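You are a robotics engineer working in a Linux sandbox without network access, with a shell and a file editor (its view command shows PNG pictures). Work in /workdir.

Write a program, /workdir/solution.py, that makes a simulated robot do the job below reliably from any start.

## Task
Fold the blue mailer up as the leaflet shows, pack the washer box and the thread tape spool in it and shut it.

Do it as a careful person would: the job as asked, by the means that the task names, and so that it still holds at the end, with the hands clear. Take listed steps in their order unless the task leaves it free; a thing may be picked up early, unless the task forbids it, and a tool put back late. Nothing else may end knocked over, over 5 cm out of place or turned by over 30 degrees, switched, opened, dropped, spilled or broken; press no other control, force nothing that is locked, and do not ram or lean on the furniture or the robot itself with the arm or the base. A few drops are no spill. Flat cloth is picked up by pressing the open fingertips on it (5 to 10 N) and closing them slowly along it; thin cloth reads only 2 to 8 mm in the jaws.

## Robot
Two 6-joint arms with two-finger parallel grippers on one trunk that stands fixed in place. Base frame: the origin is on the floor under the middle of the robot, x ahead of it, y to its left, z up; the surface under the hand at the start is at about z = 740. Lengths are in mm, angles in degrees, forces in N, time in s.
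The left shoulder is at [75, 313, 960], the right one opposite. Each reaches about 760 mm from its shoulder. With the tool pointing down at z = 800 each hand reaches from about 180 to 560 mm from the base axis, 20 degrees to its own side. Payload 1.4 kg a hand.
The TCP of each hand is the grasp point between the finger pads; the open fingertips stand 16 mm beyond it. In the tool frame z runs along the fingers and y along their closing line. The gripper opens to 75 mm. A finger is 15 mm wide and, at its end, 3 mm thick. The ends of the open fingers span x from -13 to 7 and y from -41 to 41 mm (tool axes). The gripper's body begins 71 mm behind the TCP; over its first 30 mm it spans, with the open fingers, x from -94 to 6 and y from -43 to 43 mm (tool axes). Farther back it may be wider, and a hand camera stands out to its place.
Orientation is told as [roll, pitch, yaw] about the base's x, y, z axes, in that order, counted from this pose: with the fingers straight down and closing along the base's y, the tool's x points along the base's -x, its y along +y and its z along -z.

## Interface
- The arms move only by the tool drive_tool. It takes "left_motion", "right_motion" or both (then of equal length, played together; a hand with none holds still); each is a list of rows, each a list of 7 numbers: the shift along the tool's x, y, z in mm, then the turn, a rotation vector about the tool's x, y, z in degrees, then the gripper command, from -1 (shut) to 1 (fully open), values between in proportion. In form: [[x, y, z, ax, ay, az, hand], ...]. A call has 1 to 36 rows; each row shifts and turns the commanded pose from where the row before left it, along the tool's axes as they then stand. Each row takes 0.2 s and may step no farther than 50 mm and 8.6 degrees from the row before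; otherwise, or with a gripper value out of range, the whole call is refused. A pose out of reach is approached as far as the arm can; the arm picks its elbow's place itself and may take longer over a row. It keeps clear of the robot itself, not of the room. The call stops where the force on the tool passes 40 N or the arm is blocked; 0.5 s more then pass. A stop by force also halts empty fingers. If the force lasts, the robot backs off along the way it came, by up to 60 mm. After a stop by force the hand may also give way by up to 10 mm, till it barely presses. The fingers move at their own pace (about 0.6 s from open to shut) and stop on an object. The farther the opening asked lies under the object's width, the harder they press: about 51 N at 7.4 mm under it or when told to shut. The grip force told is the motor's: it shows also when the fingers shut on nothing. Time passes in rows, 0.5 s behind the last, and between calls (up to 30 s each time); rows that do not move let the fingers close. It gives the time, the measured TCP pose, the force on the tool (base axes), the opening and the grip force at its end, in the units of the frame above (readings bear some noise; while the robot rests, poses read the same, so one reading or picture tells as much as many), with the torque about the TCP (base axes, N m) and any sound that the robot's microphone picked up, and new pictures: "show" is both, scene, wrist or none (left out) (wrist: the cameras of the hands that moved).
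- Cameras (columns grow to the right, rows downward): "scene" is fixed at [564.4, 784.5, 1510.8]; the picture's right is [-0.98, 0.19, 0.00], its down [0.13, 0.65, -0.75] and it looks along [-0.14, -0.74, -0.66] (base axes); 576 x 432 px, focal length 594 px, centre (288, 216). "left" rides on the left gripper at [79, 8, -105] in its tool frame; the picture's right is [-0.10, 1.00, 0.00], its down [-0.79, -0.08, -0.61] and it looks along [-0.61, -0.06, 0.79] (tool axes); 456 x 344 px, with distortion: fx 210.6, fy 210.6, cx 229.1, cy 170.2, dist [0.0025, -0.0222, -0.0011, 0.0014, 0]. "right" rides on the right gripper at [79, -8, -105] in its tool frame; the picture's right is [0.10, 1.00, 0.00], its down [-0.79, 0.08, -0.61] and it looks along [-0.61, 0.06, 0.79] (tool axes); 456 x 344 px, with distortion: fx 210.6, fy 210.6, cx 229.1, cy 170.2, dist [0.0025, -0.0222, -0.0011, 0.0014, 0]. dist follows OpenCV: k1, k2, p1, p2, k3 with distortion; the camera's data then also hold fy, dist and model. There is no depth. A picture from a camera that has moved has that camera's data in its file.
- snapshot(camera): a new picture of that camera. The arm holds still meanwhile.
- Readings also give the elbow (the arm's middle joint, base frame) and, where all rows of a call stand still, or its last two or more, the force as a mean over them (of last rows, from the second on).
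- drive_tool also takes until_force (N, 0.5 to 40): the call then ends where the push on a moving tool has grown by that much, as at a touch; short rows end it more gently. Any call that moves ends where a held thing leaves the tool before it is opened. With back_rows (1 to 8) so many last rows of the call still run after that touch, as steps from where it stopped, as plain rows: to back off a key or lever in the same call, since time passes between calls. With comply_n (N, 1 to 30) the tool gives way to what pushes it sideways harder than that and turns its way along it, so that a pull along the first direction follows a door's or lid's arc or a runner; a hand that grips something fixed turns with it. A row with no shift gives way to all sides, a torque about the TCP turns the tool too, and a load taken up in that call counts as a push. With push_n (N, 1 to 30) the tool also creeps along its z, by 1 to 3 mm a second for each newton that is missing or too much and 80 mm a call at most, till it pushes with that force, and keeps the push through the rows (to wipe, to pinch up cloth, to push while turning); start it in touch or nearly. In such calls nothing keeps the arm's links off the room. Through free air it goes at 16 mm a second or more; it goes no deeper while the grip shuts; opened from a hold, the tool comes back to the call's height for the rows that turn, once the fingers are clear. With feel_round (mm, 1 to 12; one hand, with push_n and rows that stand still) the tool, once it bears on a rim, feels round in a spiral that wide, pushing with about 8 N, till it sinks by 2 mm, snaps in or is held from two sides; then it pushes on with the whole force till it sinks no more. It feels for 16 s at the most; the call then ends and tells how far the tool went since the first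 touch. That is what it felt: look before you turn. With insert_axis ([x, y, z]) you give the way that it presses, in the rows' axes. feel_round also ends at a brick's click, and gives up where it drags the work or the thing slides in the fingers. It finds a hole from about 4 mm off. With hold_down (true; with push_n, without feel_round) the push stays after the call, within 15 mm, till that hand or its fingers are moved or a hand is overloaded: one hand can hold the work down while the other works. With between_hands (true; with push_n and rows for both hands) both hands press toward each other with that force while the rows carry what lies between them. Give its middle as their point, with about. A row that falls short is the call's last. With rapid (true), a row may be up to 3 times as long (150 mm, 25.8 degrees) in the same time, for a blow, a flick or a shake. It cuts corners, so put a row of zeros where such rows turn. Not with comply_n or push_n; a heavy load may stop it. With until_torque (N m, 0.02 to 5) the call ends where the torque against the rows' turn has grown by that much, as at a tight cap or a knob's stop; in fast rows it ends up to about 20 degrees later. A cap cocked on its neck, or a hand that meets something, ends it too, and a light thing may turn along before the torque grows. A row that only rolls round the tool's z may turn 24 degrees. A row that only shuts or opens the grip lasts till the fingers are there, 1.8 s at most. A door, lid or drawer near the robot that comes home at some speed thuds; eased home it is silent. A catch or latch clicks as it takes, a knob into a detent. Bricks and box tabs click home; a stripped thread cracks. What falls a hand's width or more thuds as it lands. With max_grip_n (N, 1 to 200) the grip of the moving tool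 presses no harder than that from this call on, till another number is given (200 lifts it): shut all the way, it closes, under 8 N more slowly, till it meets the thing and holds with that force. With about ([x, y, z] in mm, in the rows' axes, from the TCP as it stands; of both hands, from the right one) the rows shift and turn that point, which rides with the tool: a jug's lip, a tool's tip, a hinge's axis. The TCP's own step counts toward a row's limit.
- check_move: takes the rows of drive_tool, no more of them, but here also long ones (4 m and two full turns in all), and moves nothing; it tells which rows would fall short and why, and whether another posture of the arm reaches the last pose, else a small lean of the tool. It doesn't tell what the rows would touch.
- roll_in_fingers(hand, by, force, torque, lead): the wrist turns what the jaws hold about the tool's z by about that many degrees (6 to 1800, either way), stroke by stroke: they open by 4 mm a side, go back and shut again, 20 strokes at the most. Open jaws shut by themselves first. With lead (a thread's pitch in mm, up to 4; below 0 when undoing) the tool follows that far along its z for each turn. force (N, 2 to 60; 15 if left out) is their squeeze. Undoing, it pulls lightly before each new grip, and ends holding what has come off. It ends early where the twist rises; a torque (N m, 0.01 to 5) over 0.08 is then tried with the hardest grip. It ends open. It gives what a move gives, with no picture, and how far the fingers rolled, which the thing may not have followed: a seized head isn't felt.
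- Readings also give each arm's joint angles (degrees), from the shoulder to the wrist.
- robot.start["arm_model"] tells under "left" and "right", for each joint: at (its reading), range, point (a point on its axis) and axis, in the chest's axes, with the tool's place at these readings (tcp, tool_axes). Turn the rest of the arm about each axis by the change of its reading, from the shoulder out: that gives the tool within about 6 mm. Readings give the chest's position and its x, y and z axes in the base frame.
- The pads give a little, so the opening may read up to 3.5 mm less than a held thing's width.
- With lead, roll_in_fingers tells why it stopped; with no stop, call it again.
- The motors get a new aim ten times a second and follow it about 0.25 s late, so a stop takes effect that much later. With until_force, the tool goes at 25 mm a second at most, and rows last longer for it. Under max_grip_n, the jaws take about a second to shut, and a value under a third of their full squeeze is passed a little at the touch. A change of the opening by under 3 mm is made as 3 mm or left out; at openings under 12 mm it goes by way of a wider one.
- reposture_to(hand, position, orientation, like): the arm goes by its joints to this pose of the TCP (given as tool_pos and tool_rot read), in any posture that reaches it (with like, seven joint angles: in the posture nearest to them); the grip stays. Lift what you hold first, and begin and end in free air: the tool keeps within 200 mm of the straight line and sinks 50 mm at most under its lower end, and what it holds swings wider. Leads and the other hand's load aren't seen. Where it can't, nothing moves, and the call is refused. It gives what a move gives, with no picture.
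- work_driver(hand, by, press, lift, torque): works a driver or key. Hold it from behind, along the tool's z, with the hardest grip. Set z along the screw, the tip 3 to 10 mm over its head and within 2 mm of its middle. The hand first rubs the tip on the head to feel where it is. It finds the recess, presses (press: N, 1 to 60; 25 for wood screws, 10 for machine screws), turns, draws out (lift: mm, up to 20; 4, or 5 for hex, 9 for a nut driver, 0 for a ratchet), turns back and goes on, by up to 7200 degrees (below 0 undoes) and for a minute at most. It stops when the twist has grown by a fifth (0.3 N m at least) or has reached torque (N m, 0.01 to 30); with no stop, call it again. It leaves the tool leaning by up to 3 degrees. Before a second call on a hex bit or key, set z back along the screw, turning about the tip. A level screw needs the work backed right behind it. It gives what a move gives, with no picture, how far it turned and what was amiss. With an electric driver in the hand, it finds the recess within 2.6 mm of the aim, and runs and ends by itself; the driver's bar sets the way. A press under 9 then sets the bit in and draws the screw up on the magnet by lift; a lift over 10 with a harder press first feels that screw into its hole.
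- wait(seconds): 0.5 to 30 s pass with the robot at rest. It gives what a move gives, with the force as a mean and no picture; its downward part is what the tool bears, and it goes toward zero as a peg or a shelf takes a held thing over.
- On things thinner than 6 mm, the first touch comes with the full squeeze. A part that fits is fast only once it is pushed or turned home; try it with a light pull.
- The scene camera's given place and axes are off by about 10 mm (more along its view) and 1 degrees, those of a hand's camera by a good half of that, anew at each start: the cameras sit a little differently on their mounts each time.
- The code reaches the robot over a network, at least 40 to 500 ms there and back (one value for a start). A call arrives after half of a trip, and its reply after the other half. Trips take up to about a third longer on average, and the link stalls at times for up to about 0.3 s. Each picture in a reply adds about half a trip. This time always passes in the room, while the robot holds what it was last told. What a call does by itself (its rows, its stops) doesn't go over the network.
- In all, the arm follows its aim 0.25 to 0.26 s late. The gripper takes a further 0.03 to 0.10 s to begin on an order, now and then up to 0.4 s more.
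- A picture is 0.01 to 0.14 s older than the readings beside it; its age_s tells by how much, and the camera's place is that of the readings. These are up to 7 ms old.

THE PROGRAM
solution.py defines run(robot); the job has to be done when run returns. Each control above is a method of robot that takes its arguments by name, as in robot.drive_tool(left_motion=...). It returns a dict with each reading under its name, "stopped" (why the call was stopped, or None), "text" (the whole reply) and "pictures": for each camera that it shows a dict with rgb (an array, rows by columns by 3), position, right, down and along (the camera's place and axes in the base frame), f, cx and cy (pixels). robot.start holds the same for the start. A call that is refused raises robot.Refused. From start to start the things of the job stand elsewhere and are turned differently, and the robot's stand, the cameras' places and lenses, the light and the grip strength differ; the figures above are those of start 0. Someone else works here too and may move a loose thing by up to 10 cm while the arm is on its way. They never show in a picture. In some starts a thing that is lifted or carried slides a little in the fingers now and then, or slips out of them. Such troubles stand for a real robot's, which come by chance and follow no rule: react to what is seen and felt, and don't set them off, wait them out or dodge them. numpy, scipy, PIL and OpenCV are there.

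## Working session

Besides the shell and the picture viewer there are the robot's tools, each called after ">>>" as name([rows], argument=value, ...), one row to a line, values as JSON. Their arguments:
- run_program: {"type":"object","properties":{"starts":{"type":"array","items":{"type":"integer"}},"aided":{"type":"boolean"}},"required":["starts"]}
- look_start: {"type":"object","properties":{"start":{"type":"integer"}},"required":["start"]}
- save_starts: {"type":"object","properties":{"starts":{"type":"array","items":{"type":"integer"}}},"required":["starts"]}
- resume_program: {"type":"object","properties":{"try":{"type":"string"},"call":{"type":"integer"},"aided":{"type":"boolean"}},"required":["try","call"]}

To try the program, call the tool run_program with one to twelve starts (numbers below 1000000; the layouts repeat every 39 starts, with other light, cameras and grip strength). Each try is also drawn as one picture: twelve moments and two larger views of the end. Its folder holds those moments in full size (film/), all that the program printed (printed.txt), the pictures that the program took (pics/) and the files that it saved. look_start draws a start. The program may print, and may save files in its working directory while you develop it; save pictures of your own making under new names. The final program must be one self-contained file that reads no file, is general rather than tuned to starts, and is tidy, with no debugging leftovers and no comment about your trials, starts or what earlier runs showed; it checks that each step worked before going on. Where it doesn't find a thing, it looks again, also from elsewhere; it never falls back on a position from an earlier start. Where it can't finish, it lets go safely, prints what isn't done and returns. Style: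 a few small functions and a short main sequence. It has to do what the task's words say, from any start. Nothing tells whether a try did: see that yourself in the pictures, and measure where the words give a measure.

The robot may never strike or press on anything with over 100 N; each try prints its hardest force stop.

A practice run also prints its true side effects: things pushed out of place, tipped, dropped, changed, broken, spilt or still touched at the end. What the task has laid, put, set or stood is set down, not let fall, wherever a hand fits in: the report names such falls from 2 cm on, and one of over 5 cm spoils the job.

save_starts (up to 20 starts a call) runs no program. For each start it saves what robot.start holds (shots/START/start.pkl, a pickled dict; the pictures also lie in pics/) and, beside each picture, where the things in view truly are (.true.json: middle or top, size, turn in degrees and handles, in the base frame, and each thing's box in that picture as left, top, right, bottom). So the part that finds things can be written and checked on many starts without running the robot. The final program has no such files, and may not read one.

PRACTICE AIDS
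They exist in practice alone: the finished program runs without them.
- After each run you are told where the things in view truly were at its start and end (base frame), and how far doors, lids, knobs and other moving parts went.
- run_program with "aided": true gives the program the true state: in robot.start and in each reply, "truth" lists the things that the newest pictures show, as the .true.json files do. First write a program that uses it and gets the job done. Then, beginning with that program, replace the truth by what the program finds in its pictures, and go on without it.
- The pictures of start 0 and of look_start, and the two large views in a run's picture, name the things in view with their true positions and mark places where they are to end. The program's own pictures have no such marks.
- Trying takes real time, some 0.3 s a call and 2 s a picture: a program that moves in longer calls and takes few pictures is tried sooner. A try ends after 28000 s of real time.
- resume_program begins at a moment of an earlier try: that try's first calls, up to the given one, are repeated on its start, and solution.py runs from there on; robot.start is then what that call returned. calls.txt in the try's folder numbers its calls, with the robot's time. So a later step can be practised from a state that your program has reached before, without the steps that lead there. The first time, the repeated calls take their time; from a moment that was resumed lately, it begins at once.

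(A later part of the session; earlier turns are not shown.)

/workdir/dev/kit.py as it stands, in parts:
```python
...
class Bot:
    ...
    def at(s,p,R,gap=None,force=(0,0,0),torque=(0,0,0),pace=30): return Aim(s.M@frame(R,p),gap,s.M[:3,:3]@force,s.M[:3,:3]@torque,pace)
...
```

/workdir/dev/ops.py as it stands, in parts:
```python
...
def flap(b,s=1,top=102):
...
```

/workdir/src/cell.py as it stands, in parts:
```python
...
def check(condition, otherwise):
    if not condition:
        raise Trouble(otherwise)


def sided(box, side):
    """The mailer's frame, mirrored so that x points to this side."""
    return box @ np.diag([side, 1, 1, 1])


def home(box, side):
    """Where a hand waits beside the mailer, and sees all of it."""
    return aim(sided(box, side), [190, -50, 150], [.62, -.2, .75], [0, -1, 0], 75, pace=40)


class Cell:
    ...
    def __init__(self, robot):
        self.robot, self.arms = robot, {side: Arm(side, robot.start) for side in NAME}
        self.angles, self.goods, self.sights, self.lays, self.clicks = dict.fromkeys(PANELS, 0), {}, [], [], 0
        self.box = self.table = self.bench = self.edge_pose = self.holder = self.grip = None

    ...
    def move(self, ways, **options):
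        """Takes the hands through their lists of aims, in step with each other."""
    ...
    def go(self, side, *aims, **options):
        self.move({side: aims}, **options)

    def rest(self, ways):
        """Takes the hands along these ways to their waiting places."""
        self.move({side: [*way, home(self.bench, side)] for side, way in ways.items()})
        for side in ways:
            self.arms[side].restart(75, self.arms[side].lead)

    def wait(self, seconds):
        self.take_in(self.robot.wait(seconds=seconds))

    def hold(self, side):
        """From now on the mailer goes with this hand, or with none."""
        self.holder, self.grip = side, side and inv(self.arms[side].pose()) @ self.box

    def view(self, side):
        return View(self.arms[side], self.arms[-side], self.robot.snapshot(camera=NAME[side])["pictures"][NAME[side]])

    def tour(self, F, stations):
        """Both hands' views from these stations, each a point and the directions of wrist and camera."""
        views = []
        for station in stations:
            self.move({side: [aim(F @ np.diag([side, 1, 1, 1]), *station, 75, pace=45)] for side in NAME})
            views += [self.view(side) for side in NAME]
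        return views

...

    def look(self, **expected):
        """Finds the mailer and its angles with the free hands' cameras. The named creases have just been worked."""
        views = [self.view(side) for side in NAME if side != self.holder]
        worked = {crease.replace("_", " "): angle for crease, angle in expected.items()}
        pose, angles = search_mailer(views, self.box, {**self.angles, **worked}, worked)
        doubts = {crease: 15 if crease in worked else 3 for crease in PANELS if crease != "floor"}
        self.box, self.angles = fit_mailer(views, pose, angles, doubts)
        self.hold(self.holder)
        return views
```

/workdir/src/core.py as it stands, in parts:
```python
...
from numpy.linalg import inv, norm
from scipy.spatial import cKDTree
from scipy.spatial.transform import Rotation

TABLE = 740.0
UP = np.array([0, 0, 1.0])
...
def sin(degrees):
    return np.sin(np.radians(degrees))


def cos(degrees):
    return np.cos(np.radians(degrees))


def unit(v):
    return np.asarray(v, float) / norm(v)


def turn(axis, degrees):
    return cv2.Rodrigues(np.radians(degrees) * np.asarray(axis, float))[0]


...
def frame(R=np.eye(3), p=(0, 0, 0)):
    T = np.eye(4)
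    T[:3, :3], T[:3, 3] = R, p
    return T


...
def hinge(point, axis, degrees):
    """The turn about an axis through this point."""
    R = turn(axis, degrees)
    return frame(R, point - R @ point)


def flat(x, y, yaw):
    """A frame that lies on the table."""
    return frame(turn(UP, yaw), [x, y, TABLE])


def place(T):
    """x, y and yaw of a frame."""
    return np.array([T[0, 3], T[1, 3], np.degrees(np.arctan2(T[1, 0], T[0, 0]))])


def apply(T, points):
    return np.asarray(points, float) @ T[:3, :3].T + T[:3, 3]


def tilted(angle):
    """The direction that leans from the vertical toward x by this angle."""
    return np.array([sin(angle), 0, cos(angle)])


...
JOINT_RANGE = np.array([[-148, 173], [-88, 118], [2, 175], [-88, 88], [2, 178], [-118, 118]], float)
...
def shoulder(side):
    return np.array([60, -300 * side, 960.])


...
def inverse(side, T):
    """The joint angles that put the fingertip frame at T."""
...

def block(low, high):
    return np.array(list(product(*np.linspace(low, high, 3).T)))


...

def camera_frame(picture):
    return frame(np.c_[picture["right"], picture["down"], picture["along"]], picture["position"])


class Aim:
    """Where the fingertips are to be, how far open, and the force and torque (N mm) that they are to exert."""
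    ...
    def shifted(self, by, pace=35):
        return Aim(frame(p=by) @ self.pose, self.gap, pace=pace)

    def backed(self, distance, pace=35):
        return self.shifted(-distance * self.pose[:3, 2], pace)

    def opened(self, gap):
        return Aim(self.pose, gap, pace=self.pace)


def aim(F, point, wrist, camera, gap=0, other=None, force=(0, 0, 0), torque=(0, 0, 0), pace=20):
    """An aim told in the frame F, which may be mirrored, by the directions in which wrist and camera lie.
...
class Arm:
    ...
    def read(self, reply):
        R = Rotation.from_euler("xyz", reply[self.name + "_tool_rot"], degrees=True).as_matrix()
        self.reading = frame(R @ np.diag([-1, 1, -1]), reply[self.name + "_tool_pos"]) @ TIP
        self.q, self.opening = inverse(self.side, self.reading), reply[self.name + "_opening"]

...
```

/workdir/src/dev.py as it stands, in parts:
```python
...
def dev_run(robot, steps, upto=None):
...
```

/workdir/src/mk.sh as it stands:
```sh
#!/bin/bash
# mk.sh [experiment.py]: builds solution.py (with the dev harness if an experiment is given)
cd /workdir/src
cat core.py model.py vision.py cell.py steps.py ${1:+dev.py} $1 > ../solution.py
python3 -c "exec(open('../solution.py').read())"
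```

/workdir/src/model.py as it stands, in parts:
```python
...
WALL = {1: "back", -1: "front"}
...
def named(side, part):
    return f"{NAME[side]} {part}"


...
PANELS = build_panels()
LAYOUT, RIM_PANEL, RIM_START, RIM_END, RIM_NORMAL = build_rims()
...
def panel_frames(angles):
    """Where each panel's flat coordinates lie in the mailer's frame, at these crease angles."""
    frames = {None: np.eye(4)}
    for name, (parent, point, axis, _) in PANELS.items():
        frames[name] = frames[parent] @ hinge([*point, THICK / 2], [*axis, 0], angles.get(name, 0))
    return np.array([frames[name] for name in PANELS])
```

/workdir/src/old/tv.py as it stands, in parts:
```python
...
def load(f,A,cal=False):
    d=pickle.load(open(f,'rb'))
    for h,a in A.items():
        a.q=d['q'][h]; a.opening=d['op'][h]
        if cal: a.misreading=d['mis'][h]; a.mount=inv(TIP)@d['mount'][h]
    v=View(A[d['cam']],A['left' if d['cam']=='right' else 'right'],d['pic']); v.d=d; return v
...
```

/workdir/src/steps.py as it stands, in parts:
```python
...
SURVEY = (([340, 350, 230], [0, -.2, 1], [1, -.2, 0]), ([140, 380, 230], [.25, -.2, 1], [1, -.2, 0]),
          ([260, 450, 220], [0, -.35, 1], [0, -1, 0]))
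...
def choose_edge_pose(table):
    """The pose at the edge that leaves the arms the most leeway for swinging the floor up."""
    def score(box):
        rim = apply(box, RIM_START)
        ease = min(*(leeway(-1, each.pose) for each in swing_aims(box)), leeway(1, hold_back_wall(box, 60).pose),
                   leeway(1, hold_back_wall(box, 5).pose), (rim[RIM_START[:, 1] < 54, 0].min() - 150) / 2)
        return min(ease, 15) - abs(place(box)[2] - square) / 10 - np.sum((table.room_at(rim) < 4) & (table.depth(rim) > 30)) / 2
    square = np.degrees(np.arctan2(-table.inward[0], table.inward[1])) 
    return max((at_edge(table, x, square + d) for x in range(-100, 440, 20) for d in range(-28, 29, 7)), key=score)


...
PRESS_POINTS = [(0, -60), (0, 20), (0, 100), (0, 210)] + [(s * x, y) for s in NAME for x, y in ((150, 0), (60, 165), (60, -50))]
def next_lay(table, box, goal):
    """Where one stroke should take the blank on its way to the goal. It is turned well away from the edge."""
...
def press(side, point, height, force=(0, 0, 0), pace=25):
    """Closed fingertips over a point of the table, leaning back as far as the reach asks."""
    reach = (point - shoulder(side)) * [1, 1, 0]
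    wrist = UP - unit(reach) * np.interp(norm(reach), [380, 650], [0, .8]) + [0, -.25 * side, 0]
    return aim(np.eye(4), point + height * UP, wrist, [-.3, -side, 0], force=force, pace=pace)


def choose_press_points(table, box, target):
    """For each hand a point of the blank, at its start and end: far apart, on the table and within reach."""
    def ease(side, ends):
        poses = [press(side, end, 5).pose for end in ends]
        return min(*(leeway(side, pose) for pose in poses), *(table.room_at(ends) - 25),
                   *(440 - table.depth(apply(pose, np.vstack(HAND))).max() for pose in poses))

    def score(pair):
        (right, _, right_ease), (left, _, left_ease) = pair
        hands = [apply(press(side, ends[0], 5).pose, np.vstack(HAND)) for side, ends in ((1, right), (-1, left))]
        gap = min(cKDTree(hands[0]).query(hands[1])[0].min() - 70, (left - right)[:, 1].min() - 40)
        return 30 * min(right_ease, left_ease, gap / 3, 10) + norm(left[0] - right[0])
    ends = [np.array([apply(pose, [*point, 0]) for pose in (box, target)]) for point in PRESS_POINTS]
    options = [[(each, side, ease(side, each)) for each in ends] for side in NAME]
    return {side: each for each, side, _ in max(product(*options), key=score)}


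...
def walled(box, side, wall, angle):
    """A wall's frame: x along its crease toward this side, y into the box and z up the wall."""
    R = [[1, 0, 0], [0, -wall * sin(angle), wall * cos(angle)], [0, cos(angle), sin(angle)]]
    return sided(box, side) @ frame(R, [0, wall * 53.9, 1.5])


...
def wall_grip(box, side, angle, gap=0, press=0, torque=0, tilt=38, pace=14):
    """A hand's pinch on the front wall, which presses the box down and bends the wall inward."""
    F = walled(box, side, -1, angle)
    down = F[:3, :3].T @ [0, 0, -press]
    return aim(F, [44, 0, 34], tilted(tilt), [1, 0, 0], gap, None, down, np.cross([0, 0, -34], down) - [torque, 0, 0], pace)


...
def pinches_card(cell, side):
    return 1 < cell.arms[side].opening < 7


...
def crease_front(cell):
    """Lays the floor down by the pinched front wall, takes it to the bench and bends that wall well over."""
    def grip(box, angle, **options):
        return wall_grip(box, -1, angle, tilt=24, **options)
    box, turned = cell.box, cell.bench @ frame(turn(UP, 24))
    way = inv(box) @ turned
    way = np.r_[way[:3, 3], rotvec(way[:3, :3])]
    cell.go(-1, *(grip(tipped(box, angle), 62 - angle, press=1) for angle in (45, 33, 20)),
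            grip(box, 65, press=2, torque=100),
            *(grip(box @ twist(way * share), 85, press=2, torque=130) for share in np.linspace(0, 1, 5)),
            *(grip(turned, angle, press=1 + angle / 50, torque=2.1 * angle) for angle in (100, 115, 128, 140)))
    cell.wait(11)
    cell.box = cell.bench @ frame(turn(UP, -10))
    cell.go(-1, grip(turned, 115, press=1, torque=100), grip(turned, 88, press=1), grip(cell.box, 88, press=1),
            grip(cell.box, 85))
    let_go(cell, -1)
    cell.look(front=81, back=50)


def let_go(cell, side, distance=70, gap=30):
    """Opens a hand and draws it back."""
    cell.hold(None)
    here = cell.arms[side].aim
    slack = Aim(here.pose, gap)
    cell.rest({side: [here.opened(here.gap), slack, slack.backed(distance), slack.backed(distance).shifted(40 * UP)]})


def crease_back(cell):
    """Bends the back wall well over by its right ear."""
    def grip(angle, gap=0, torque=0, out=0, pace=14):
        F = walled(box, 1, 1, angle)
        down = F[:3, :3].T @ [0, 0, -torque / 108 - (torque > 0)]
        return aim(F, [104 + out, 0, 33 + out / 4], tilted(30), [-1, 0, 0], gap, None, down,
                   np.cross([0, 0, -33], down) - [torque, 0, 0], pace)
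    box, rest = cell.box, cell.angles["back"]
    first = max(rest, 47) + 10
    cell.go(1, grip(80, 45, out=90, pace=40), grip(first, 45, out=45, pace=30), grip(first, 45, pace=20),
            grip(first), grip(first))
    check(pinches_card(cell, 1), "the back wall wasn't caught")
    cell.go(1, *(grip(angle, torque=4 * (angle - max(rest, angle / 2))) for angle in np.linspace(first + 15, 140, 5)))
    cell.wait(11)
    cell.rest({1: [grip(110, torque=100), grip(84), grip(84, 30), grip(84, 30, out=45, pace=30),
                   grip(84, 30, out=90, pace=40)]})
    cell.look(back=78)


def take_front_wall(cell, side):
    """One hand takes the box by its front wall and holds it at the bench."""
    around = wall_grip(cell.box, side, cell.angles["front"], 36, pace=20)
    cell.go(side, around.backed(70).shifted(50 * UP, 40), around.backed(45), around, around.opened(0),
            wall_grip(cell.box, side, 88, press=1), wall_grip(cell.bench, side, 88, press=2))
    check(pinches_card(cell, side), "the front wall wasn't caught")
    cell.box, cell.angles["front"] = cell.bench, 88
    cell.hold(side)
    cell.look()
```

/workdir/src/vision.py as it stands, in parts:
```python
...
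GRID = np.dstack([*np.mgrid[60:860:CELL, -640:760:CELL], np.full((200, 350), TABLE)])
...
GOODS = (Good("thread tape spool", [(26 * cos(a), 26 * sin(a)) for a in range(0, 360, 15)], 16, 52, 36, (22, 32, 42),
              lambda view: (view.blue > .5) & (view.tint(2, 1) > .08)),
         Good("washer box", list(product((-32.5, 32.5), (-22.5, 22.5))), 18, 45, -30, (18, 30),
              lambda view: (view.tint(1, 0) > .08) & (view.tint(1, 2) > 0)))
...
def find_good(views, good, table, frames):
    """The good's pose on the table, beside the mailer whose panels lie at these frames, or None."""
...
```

```bash
cd /workdir/src
python3 - <<'E'
c=open('core.py').read()
a=c.index('def block(low'); b=c.index('def camera_frame')
c=c[:a]+'''BLOCKS = np.array([[[-94, -43, -117], [6, 43, -87]], [[-76, -30, -240], [-12, 30, -117]],      # palm, wrist, camera,
                   [[60, -18, -146], [100, 18, -110]], [[-20, -44, -16], [6, 44, 0]],          # open fingers
                   [[-45, -53, -46], [6, 53, -16]], [[-72, -60, -87], [6, 60, -46]]])
HAND = [np.array(list(product(*np.linspace(low, high, 3).T))) for low, high in BLOCKS[:3]]


def outside(points, low, high):
    """How far the nearest of these points lies outside a block."""
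    return norm(points - np.clip(points, low, high), axis=1).min()


def leeway(side, T):
    """How many degrees, or their like, the arm keeps at T from its joints' ends, a stretched elbow and the trunk."""
    q, trunk = inverse(side, T), outside(apply(T, np.vstack(HAND)), [-90, -430, 815], [150, 430, 895])
    return min(*(q - JOINT_RANGE[:, 0]), *(JOINT_RANGE[:, 1] - q), (q[2] - 22) / 2, (trunk - 40) / 2)


def clearance(T, points):
    """How far the open hand at T keeps from these points."""
    return min(outside(apply(inv(T), points), *block) for block in BLOCKS)


'''+c[b:]
c=c.replace("from scipy.spatial import cKDTree\n","")
open('core.py','w').write(c)

c=open('cell.py').read()
c=c.replace('''    def look(self, **expected):
        """Finds the mailer and its angles with the free hands' cameras. The named creases have just been worked."""
''','''    def look(self, worked=()):
        """Finds the mailer and its angles with the free hands' cameras, given the likely angles of worked creases."""
''').replace('''        worked = {crease.replace("_", " "): angle for crease, angle in expected.items()}
''','').replace("{**self.angles, **worked}","{**self.angles, **dict(worked)}")
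c=c.replace('''        self.holder, self.grip = side, side and inv(self.arms[side].pose()) @ self.box
''','''        self.holder = side
        if side:
            self.grip, self.held = inv(self.arms[side].pose()) @ self.box, self.arms[side].aim

    def work(self, *aims):
        """Moves the free hand while the holding one bears up against its push."""
        def braced(each):
            point, level = each.pose[:3, 3], each.load[:3] * [1, 1, 0]
            lever = self.box[:3, 1] * (apply(inv(self.box), point)[1] - 54)
            torque = np.cross(point - self.held.pose[:3, 3], level) + np.cross(lever, each.load[:3] - level)
            return Aim(self.held.pose, self.held.gap, self.held.load - np.r_[level, torque], each.pace)
        self.move({-self.holder: aims, self.holder: [braced(each) for each in aims]})
''').replace("self.holder = self.grip = None","self.holder = self.grip = self.held = None")
open('cell.py','w').write(c)

s=open('steps.py').read()
s=s.replace('cell.look(front=81, back=50)','cell.look({"front": 81, "back": 45})').replace('cell.look(back=78)','cell.look({"back": 78})')
s=s.replace('''        (right, _, right_ease), (left, _, left_ease) = pair
        hands = [apply(press(side, ends[0], 5).pose, np.vstack(HAND)) for side, ends in ((1, right), (-1, left))]
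        gap = min(cKDTree(hands[0]).query(hands[1])[0].min() - 70, (left - right)[:, 1].min() - 40)
''','''        (right, _, right_ease), (left, _, left_ease) = pair
        gap = clearance(press(1, right[0], 5).pose, apply(press(-1, left[0], 5).pose, np.vstack(HAND)))
        gap = min(gap - 60, (left - right)[:, 1].min() - 40)
''')
s=s.replace('''    ends = [np.array([apply(pose, [*point, 0]) for pose in (box, target)]) for point in PRESS_POINTS]
''','''    ends = [np.array([apply(pose, [*point, 0]) for pose in (box, target)]) for point in PRESS_POINTS]
    ends = [np.array([start, end + (end - start) * (.15 + 9 / max(norm(end - start), 6))]) for start, end in ends]
''').replace('''"""For each hand a point of the blank, at its start and end: far apart, on the table and within reach."""''','''"""For each hand where a stroke starts and ends, allowing for slip: far apart, on the table and within reach."""''')
s=s.replace("square = np.degrees(np.arctan2(-table.inward[0], table.inward[1])) \n","square = np.degrees(np.arctan2(-table.inward[0], table.inward[1]))\n")
s=s.replace('''    """One hand takes the box by its front wall and holds it at the bench."""
''','''    """One hand takes the box by its front wall and holds it at the bench."""
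    if cell.holder == side:
        return
    if cell.holder:
        let_go(cell, cell.holder)
        cell.look()
''')
s+='''

# ---------------------------------------------------------------- ears and sides

def fold_ear(cell, side, wall):
    """Pokes an ear far inward, so that it springs back to square."""
    def poke(angle, force=0, clear=0):
        normal = np.array([-sin(angle), cos(angle), 0])
        point = [85 + 36 * cos(angle), 36 * sin(angle), np.interp(angle, [60, 130], [17, 17 if wall < 0 else 8])]
        wrist = tilted(35) + [0, np.interp(angle, [0, 60, 150], [-.05, .05, .45]), 0]
        return aim(F, point - (5 + clear) * normal, wrist, [-1, 0, 0], force=force * (normal - .35 * UP * (angle > 95)), pace=14)
    take_front_wall(cell, -side)
    ear, F = named(side, WALL[wall] + " ear"), walled(cell.box, side, wall, cell.angles[WALL[wall]])
    before = poke(0, clear=12)
    cell.go(side, before.backed(90, 40), before.backed(40), before,
            *(poke(angle, angle / 62) for angle in np.linspace(20, 150, 7)))
    cell.wait(6)
    cell.rest({side: [poke(125, 1), poke(105), poke(85, clear=8), poke(85, clear=8).backed(80)]})
    cell.look({ear: 88})
    check(cell.angles[ear] > 70, "an ear doesn't stay in")


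ROLL = ((45, 50, 40), (70, 48, 40), (100, 45, 39), (115, 42, 38), (130, 38, 37), (145, 33, 36), (160, 30, 32))


def on_inner_wall(raised, bent, out):
    """A point on the inner wall's outside, with the outer wall raised and the inner one bent over by these angles."""
    legs = ((58, raised), (7, raised + bent / 2), (out, raised + bent), (2, raised + bent - 90))
    return np.array([88.2, 0, 1.5]) + sum(length * tilted(90 - angle) for length, angle in legs)


def astride(F, point, tilt, gap, force=(0, 0, 0), pace=12):
    """A hand astride a side of the box, with its inner finger at this point."""
    wrist = tilted(tilt) * cos(32) + [0, -sin(32), 0]
    return aim(F, point, wrist, [0, -1, 0], gap, tilted(90 + tilt), force, pace=pace)


def raise_side(cell, side):
    """The holding hand rolls the box a little, the other gets under the lifted side and raises it."""
    def rolled(share):
        return wall_grip(frame(p=8 * share * UP) @ box @ hinge([-side * 88.2, 0, 0], [0, -side, 0], 15 * share), -side, 88)
    box, F, under = cell.box, sided(cell.box, side), on_inner_wall(20, 15, 40)
    cell.go(-side, rolled(.5), rolled(1))
    cell.go(side, astride(F, under + [70, 0, 25], 58, 0, pace=40), astride(F, under + [40, 0, -4], 58, 0, pace=25),
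            astride(F, under, 58, 0, pace=20))
    cell.go(-side, rolled(.5), wall_grip(box, -side, 88, press=3))
    cell.go(side, *(astride(F, on_inner_wall(raised, bent, 42), 55, gap, raised / 80 * tilted(-raised - bent))
                    for raised, bent, gap in ((36, 14, 0), (52, 15, 20), (68, 16, 40), (84, 20, 54))))


def roll_in(cell, side, stages):
    """One finger props the outer wall, and the other rolls the inner wall over and down."""
    def stage(bent, prop, out):
        point = on_inner_wall(90, bent, out)
        span = point - [90, 0, prop]
        return astride(sided(cell.box, side), point, np.degrees(np.arctan2(span[2], -span[0])), norm(span),
                       [-1.2 * (bent < 90), 0, -bent / 50])
    cell.go(side, *(stage(*each) for each in stages))


def around_lid(box, side, angle, gap, out=0, pace=20):
    return aim(walled(box, side, 1, angle), [62 + out, 0, 112 + out / 3], tilted(70), UP, gap, pace=pace)


def pinch_side(cell, side):
    """Pinches the inner wall to the outer one just over the floor, and pushes its tabs to their slots."""
    def pinch(gap, height, force=0):
        return astride(F, [86.7 - gap if gap else 83, 0, height], 0, gap, [0, force / 4, -force])
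    F, arm = sided(cell.box, side), cell.arms[side]
    cell.go(side, pinch(30, 24, 1), pinch(36, 15, 1), pinch(38, 4, 3), max_grip_n=12)
    height = arm.pose()[2, 3] - TABLE + 5
    cell.go(side, *(pinch(gap, height) for gap in (38, 24, 12, 0, 0, 0)))
    for squeeze in (20, 30, 45):
        if arm.opening > 11:
            cell.go(side, pinch(0, height), pinch(0, height), max_grip_n=squeeze)
    cell.go(side, pinch(0, height, 20))
    cell.wait(2)
    cell.go(side, pinch(0, height, 8), pinch(18, height, 4))
    cell.go(side, astride(F, [38, 0, 14], 0, 66), astride(F, [38, 0, 85], 0, 66, pace=25), max_grip_n=200)
    cell.rest({side: []})


def press_side(cell, side):
    """Presses on top of a side, so that its tabs click home."""
    def top(height, force=0, pace=20):
        return aim(sided(cell.box, side), [80, 0, height], [0, -sin(14), cos(14)], [1, 0, 0], force=[0, force / 8, -force], pace=pace)
    cell.go(side, top(100, pace=35), top(80), top(63, 2, 10), top(61, 24))
    cell.wait(1.5)
    cell.rest({side: [top(62, 2), top(100)]})


def fold_side(cell, side):
    """Raises the outer wall, and locks the inner wall over the ears while the other hand keeps the back upright."""
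    creases, clicks = [named(side, part) for part in ("outer", "top", "inner")], cell.clicks
    take_front_wall(cell, -side)
    raise_side(cell, side)
    roll_in(cell, side, ROLL[:3])
    let_go(cell, -side)
    cell.go(-side, *(around_lid(cell.box, -side, *each) for each in
                     ((88, 70, 95, 40), (80, 70, 80), (80, 70), (84, 8), (92, 8))))
    roll_in(cell, side, ROLL[3:])
    pinch_side(cell, side)
    cell.angles.update(dict.fromkeys(creases, 90), front=87, back=88)
    cell.hold(-side)
    cell.look({creases[0]: 90})
    check(cell.angles[creases[0]] > 78, "a side has sprung open")
    press_side(cell, side)
    cell.hold(None)
    cell.rest({-side: [around_lid(cell.box, -side, 88, 60), around_lid(cell.box, -side, 88, 60, 95, 30)]})
    cell.look({creases[0]: 90})
    check(cell.clicks > clicks, "the tabs haven't clicked home")


# ---------------------------------------------------------------- the goods

FOLDED = {crease: 90 for crease in PANELS if crease.split()[-1] not in ("floor", "lid", "flap", "wing")}


def rim_points(box, angles):
    return np.einsum("nij,nj->ni", (box @ panel_frames(angles))[RIM_PANEL, :3], np.c_[RIM_START, np.ones(len(RIM_START))])


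def grasp(pose, tilt, slope=0, gap=75, force=0, pace=20):
    """The left hand round a good, leaning toward the x of its pose."""
    return aim(pose @ hinge([0, 0, 9], [1, 0, 0], slope), [-tilt / 14, 0, 2 + 6 * sin(tilt)], tilted(tilt), [1, 0, 0], gap,
               force=[0, 0, -force], pace=pace)


def choose_grasp(cell, good, pose, mailer, tilts):
    """How easily the good can be taken at this pose beside the mailer's points, and by which pose, tilt and slope."""
    def ease(option):
        taking = grasp(*option)
        poses = taking.pose, taking.backed(100).pose, taking.shifted(30 * UP).pose
        return min(*(leeway(-1, each) for each in poses), *(clearance(each, points) / 2 - 4 for each in poses), 14) - abs(option[2]) / 3
    others = [apply(at, GOODS[0].solid * [1.4, 1.4, 1]) for other, at in cell.goods.items() if other is not good and at is not None]
    points = np.vstack([mailer[mailer[:, 2] > TABLE + 10], *others, np.zeros(3)])
    poses = [pose @ frame(turn(UP, heading)) for heading in range(0, 360, 20 if good.round else 180)]
    best = max(product(poses, tilts, (0,) if good.round else (0, -10, 10)), key=ease)
    return ease(best), best


def seek(cell, good, views):
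    """Finds the good in these views or, failing that, from elsewhere."""
    for shift in ((0, 0), (60, 120), (90, -60), None):
        cell.goods[good] = find_good(views, good, cell.table, cell.box @ panel_frames(cell.angles))
        if cell.goods[good] is not None:
            return
        check(shift, f"the {good.name} isn't to be seen")
        views = cell.tour(flat(*shift, -90) @ frame(p=60 * UP), SURVEY)


def pick(cell, good, tilts):
    """Takes the good with the left hand, after a close look, and lifts it a little. Gives the hand's tilt."""
    arm, mailer = cell.arms[-1], rim_points(cell.box, cell.angles)
    for looks in range(5):
        _, hold = choose_grasp(cell, good, cell.goods[good], mailer, tilts)
        over = grasp(*hold).backed(100, 40)
        if looks and norm(over.pose[:3, 3] - arm.pose()[:3, 3]) < 50:
            break
        cell.go(-1, over.shifted(60 * UP, 40), over)
        seek(cell, good, [cell.view(-1)])
    cell.go(-1, over, grasp(*hold).backed(30), grasp(*hold, force=1, pace=10), grasp(*hold, gap=0, force=1),
            *[grasp(*hold, gap=0)] * 3, grasp(*hold[:2], gap=0).shifted(26 * UP, 15), max_grip_n=25)
    check(holds(cell, good), f"the {good.name} wasn't caught")
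    return hold[1]


def holds(cell, good):
    return -6 < cell.arms[-1].opening - good.width < 4


def put(cell, good, pose, tilt, over):
    """Carries the good by way of these poses, sets it down at the last one and lets go."""
    cell.go(-1, *(grasp(each, tilt, gap=0, pace=25) for each in over))
    check(holds(cell, good), f"the {good.name} has slipped out")
    cell.go(-1, grasp(frame(p=8 * UP) @ pose, tilt, gap=0, pace=15), grasp(pose, tilt, gap=0, force=1.5, pace=8))
    check(holds(cell, good), f"the {good.name} has slipped out")
    free = grasp(pose, tilt, gap=good.width + 8)
    cell.go(-1, free, free, free.backed(20, 10), free.backed(45), free.backed(45).shifted(60 * UP), max_grip_n=200)


def swept_points(cell):
    """The points that the blank passes on its way to the edge, and with its lid raised from there to the bench."""
    lays, turned = [cell.box], cell.bench @ frame(turn(UP, 24))
    for _ in range(14):
        lays.append(next_lay(cell.table, lays[-1], cell.edge_pose))
    carried = [flat(*each) for each in np.linspace(place(cell.edge_pose), place(turned), 6)]
    carried += [cell.bench @ frame(turn(UP, yaw)) for yaw in (12, 0, -10)]
    return np.vstack([rim_points(each, {}) for each in lays] + [rim_points(each, {"back": 45}) for each in carried])


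def clear_way(cell, good):
    """Moves the good aside if it lies in the blank's way or couldn't be packed from where it is."""
    def suits(pose, margin):
        return (norm((swept - pose[:3, 3])[:, :2], axis=1).min() > 45 + 2 * margin
                and choose_grasp(cell, good, pose, folded, good.tilts)[0] > margin)
    swept, folded = swept_points(cell), rim_points(cell.bench, FOLDED)
    if cell.goods[good] is None:
        seek(cell, good, [])
    if suits(cell.goods[good], 3):
        return
    spots = GRID[::5, ::5][(cell.table.room[::5, ::5] > 55) & (norm(GRID[::5, ::5] - shoulder(-1), axis=2) < 720)]
    others = [at[:3, 3] for other, at in cell.goods.items() if other is not good and at is not None]
    poses = [flat(*spot[:2], np.degrees(np.arctan2(*(shoulder(-1) - spot)[1::-1])))
             for spot in sorted(spots, key=lambda spot: norm(spot - cell.goods[good][:3, 3]))
             if all(norm(spot - other) > 95 for other in others)]
    pose = next((pose for margin in (8, 3, 0) for pose in poses if suits(pose, margin)), None)
    check(pose is not None, f"there is no room for the {good.name}")
    tilt = pick(cell, good, (18, 30, 42))
    put(cell, good, pose, tilt, [frame(p=26 * UP) @ pose])
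    cell.goods[good] = pose


def pack(cell, good):
    """Carries the good round the lid's wing and over the left side, and sets it on the floor."""
    tilt = pick(cell, good, good.tilts)
    start = apply(inv(cell.box), cell.goods[good][:3, 3])
    way = [(-215, max(start[1], 0), 26), (-215, -4, 26), (-150, -4, 72), (good.slot, -2, 72), (good.slot, 0, 3)]
    *over, slot = [cell.box @ frame(turn(UP, 180), point) for point in way]
    put(cell, good, slot, tilt, over)
    cell.goods[good] = None
    cell.rest({-1: [cell.arms[-1].aim.shifted(-130 * cell.box[:3, 0] - 20 * cell.box[:3, 1])]})
    cell.look()


# ---------------------------------------------------------------- the lid

def lidded(box, side, lean):
    """The lid's frame, like a wall's, at this lean from the vertical."""
    return walled(box @ frame(p=58 * UP), side, 1, 90 + lean)


def flapped(box, side, lean, bend):
    return lidded(box, side, lean) @ frame(turn([-1, 0, 0], bend), 104.7 * UP)


def lean_of_lid(cell):
    return cell.angles["back"] + cell.angles["lid"] - 90


def take_lid(cell, side):
    """One hand holds the box by the lid, from the side, across the wing that is still flat."""
    def grip(lean, gap=0, press=0):
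        return aim(lidded(cell.box, side, lean), [59, 0, 28], tilted(65), -UP, gap, force=[0, 0, -press])
    if cell.holder != side:
        around = grip(lean_of_lid(cell), 56)
        cell.go(side, around.backed(125, 40), around, around.opened(0), grip(0, press=3), grip(0, press=3))
        check(pinches_card(cell, side), "the lid wasn't caught")
        cell.angles["lid"] = 90 - cell.angles["back"]
        cell.hold(side)
        cell.look()


def take_flap(cell, side):
    """One hand holds the box by the folded flap."""
    F = flapped(cell.box, side, lean_of_lid(cell), cell.angles["flap"])
    around, pressed = (aim(F, [44, 0, 22], tilted(45), [1, 0, 0], gap, force=-press * F[2, :3]) for gap, press in ((40, 0), (0, 5)))
    cell.go(side, around.backed(70, 40), around, around.opened(0), pressed, pressed)
    check(pinches_card(cell, side), "the flap wasn't caught")
    cell.hold(side)
    cell.look()


def fold_wing(cell, side):
    """One finger sweeps the wing inward; the other gets behind the lid, and both squeeze the wing on."""
    def sweep(angle, gap=0, force=0, clear=0, out=35):
        normal = np.array([-sin(angle), cos(angle), 0])
        point = [77 + out * cos(angle), out * sin(angle), np.interp(angle, [90, 150], [48, 36])]
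        point = point - (clear + np.interp(angle, [0, 80, 100], [5.5, 4.5, 1.5])) * normal
        wrist = tilted(65) + [0, np.interp(angle, [0, 60, 95, 135], [.14, .25, .25, .05]), 0]
        return aim(lidded(cell.box, side, lean_of_lid(cell)), point, wrist, -UP, gap, [0, -1, 0],
                   force * normal * [1, angle < 100, 0], pace=14)
    cell.work(sweep(0, clear=14).backed(50, 40), sweep(0, clear=14), sweep(20, 0, .9), sweep(40, 0, 1.7))
    cell.work(sweep(60, 0, 2.3), sweep(78, 46, 2.9))
    cell.work(sweep(95, 46, 3.3), sweep(115, 41, 3), sweep(135, 29, 2))
    cell.work(sweep(150, 19.3, out=32), sweep(160, 14, out=31))
    cell.wait(6)
    cell.work(sweep(135, 32, 1), sweep(110, 43), sweep(85, 46, clear=6), sweep(85, 46, clear=6).backed(45))
    cell.rest({side: []})
    cell.look({named(side, "wing"): 94})
    check(cell.angles[named(side, "wing")] > 80, "a wing doesn't stay in")


def fold_first_wing(cell):
    take_lid(cell, -1)
    fold_wing(cell, 1)


def fold_flap(cell):
    """Pokes the flap over, only so far that it still springs against the front wall when shut."""
    def poke(angle, force=0, clear=0, pace=10):
        normal = np.array([0, cos(angle), -sin(angle)])
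        point = [25, 42 * sin(angle), 104.7 + 42 * cos(angle)] - (5 + clear) * normal
        wrist = tilted(np.interp(angle, [0, 90], [36, 24])) + [0, .12, 0]
        return aim(lidded(cell.box, 1, lean_of_lid(cell)), point, wrist, [1, 0, 0], force=force * normal, pace=pace)
    take_lid(cell, -1)
    cell.work(poke(0, clear=16).backed(55, 40), poke(0, clear=16, pace=20), poke(5, 1), poke(15, 4), poke(25, 6.5), poke(35, 6.5))
    cell.work(poke(55, 5.5), poke(75, 5), poke(90, 5), poke(102, 5))
    cell.wait(4)
    cell.work(poke(80, 2), poke(55, clear=8), poke(55, clear=8).backed(50))
    cell.rest({1: []})
    cell.look({"flap": 62})
    check(cell.angles["flap"] > 45, "the flap doesn't stay bent")


def fold_second_wing(cell):
    if cell.holder:
        let_go(cell, -1, 125, 36)
        cell.look()
    take_flap(cell, 1)
    fold_wing(cell, -1)
    let_go(cell, 1, gap=36)
    cell.look()


def straddle(box, lean, bend, gap=None, force=0, lift=0, pace=12):
    """The right hand astride the crease between lid and flap, with its front finger on the flap."""
    on_flap = apply(flapped(np.eye(4), 1, lean, bend), [0, -1.5, 28])
    span = apply(lidded(np.eye(4), 1, lean), [0, -1.5, 76.7]) - on_flap
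    up = unit([0, -max(span[2], 0), span[1]])
    return aim(box, on_flap + lift * up, up + [np.interp(lean, [0, 45], [.45, .15]), 0, 0], [1, 0, 0], gap or norm(span),
               [0, 1, 0], [0, 0, -force], pace=pace)


def shut(cell):
    """Brings the lid down, squeezes the flap in behind the front wall and presses the lid home."""
    def on_lid(lean, gap, force=0, lift=0):
        point = apply(lidded(np.eye(4), 1, lean), [0, -1.5 - lift, 80])
        return aim(box, point, [.15, -sin(28), cos(28)], [1, 0, 0], gap, [0, -1, 0], [0, 0, -force], pace=12)
    box, bend = cell.box, cell.angles["flap"]
    cell.go(1, straddle(box, 0, bend, 50, lift=25).shifted(box[:3, :3] @ [60, -30, 10], 40),
            straddle(box, 0, bend, 50, lift=18, pace=25), straddle(box, 0, bend, 50, .5), straddle(box, 8, bend + 12, 50, 2),
            straddle(box, 18, bend + 16, 50, 2.5))
    cell.go(1, straddle(box, 30, bend + 15, 52, 2.6), straddle(box, 42, bend + 13, 52, 2.5))
    cell.go(1, straddle(box, 49, 85, force=3), straddle(box, 50, 98, force=3.5))
    cell.go(1, straddle(box, 52, 114, force=3.5))
    cell.go(1, straddle(box, 60, 115, force=3.5))
    cell.go(1, straddle(box, 68, 110, force=3.5))
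    cell.go(1, on_lid(74, 48, 1.5), on_lid(82, 52, 2.5), on_lid(90, 52, 4), on_lid(91, 52, 7))
    cell.wait(9)
    cell.rest({1: [on_lid(90, 52, 2), on_lid(90, 52, lift=10), on_lid(90, 52, lift=60)]})
    cell.angles["flap"] = 88
    cell.look({"lid": 90})
    check(lean_of_lid(cell) > 84, "the lid doesn't stay shut")
'''
open('steps.py','w').write(s)
E
cat > x1.py <<'E'
STEPS=(("survey",survey),("clearS",clear_way,GOODS[0]),("clearW",clear_way,GOODS[1]),("slide",slide_to_edge),("measure",measure_arms),("slide2",slide_to_edge),("swing",swing_floor),("front",crease_front),("back",crease_back),
 ("earRF",fold_ear,1,-1),("earRB",fold_ear,1,1),("earLF",fold_ear,-1,-1),("earLB",fold_ear,-1,1),("sideL",fold_side,-1),("sideR",fold_side,1),("packS",pack,GOODS[0]),("packW",pack,GOODS[1]),
 ("wingR",fold_first_wing),("flap",fold_flap),("wingL",fold_second_wing),("shut",shut),("end",None))
PEEK=('shut','roll_in','pick','put')
def run(robot): dev_run(robot,STEPS,'end')
E
./mk.sh x1.py
cat > t7.py <<'E'
exec(open('tv.py').read())
# dry run of the goods planning on saved survey states
for f in sorted(glob.glob('/workdir/runs/048*/st_007_slide.pkl')):
    c=load(f)['cell']; c.held=None; t=time.time(); print(f,place(c.box),place(c.edge_pose),place(c.bench))
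    def pick(cell,good,tilts):
        e,h=choose_grasp(cell,good,cell.goods[good],rim_points(cell.box,cell.angles),tilts); print('      pick',good.name,'%.0f'%e,place(h[0]),h[1:]); return h[1]
    def put(cell,good,pose,tilt,over): print('      put',place(pose),'%.0f'%leeway(-1,grasp(pose,tilt).pose))
    for g in GOODS: clear_way(c,g)
    c.box=c.bench; c.angles=FOLDED
    for g in GOODS:
        tl=pick(c,g,g.tilts); start=apply(inv(c.box),c.goods[g][:3,3]); c.goods[g]=None
        print('      way',np.array([leeway(-1,grasp(c.box@frame(turn(UP,180),p),tl).pose) for p in [(-215, max(start[1], 0), 26), (-215, -4, 26), (-150, -4, 72), (g.slot, -2, 72), (g.slot, 0, 3)]]))
    print('   %.1f'%(time.time()-t))
E
python3 t7.py
```

```text
/workdir/runs/048_start0/st_007_slide.pkl [ 357.2   18.1 -135.9] [ 421.8   93.1 -120. ] [400.   0. -90.]
      pick thread tape spool 14 [625.  100.2 160. ] (42, 0)
      put [660.  180.  168.7] 24
      pick washer box 14 [ 560.   233.4 -177.3] (30, 0)
      put [620. 300. 180.] 25
      pick thread tape spool 14 [660.  180.  148.7] (42, 0)
      way [-4.1 27.7 42.3 39.2 40.5]
      pick washer box 14 [620. 300. 180.] (30, 0)
      way [-4.1 34.7 45.2 39.1 41. ]
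   0.3
/workdir/runs/048_start18/st_007_slide.pkl [ 422.4  -96.2 -134.6] [ 420.8   10.7 -127. ] [400. -20. -92.]
      pick washer box 14 [580.6 186.1 152.2] (18, 0)
      put [600.  220.  171.6] 14
      pick thread tape spool 9 [664.4  75.8 160. ] (42, 0)
      way [-4.1 29.5 43.5 37.  38.3]
      pick washer box 14 [600.  220.  171.6] (30, 0)
      way [-4.1 36.  43.4 37.  38.9]
   0.2
/workdir/runs/048_start36/st_007_slide.pkl [411.7 -84.8 -70.8] [ 400.3  132.5 -122. ] [400.   0. -90.]
      pick thread tape spool 14 [634.2 134.9 120. ] (42, 0)
      put [680.  200.  170.8] 20
      pick washer box 14 [488.4 194.5  88.4] (18, 0)
      put [620. 300. 180.] 8
      pick thread tape spool 9 [680.  200.  170.8] (42, 0)
      way [-4.1 27.7 42.3 39.2 40.5]
      pick washer box 14 [620. 300. 180.] (30, 0)
      way [-4.1 34.7 45.2 39.1 41. ]
   0.3
/workdir/runs/048_start4/st_007_slide.pkl [ 510.2 -266.9  121.4] [ 400.2  -60.8 -135. ] [400.  -76.  -97.6]
      pick thread tape spool -4 [669.6 -15.1  60. ] (18, 0)
      put [680.  140.  165.5] -4
      pick washer box 14 [ 586.5  115.1 -157.7] (30, 0)
      put [580.  160.  164.9] 29
      pick thread tape spool 5 [680.  140.  145.5] (42, 0)
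      way [-4.1 33.3 40.  29.7 31.1]
      pick washer box 14 [580.  160.  164.9] (18, 0)
      way [-4.1 39.1 34.3 23.1 25.6]
   0.7
```

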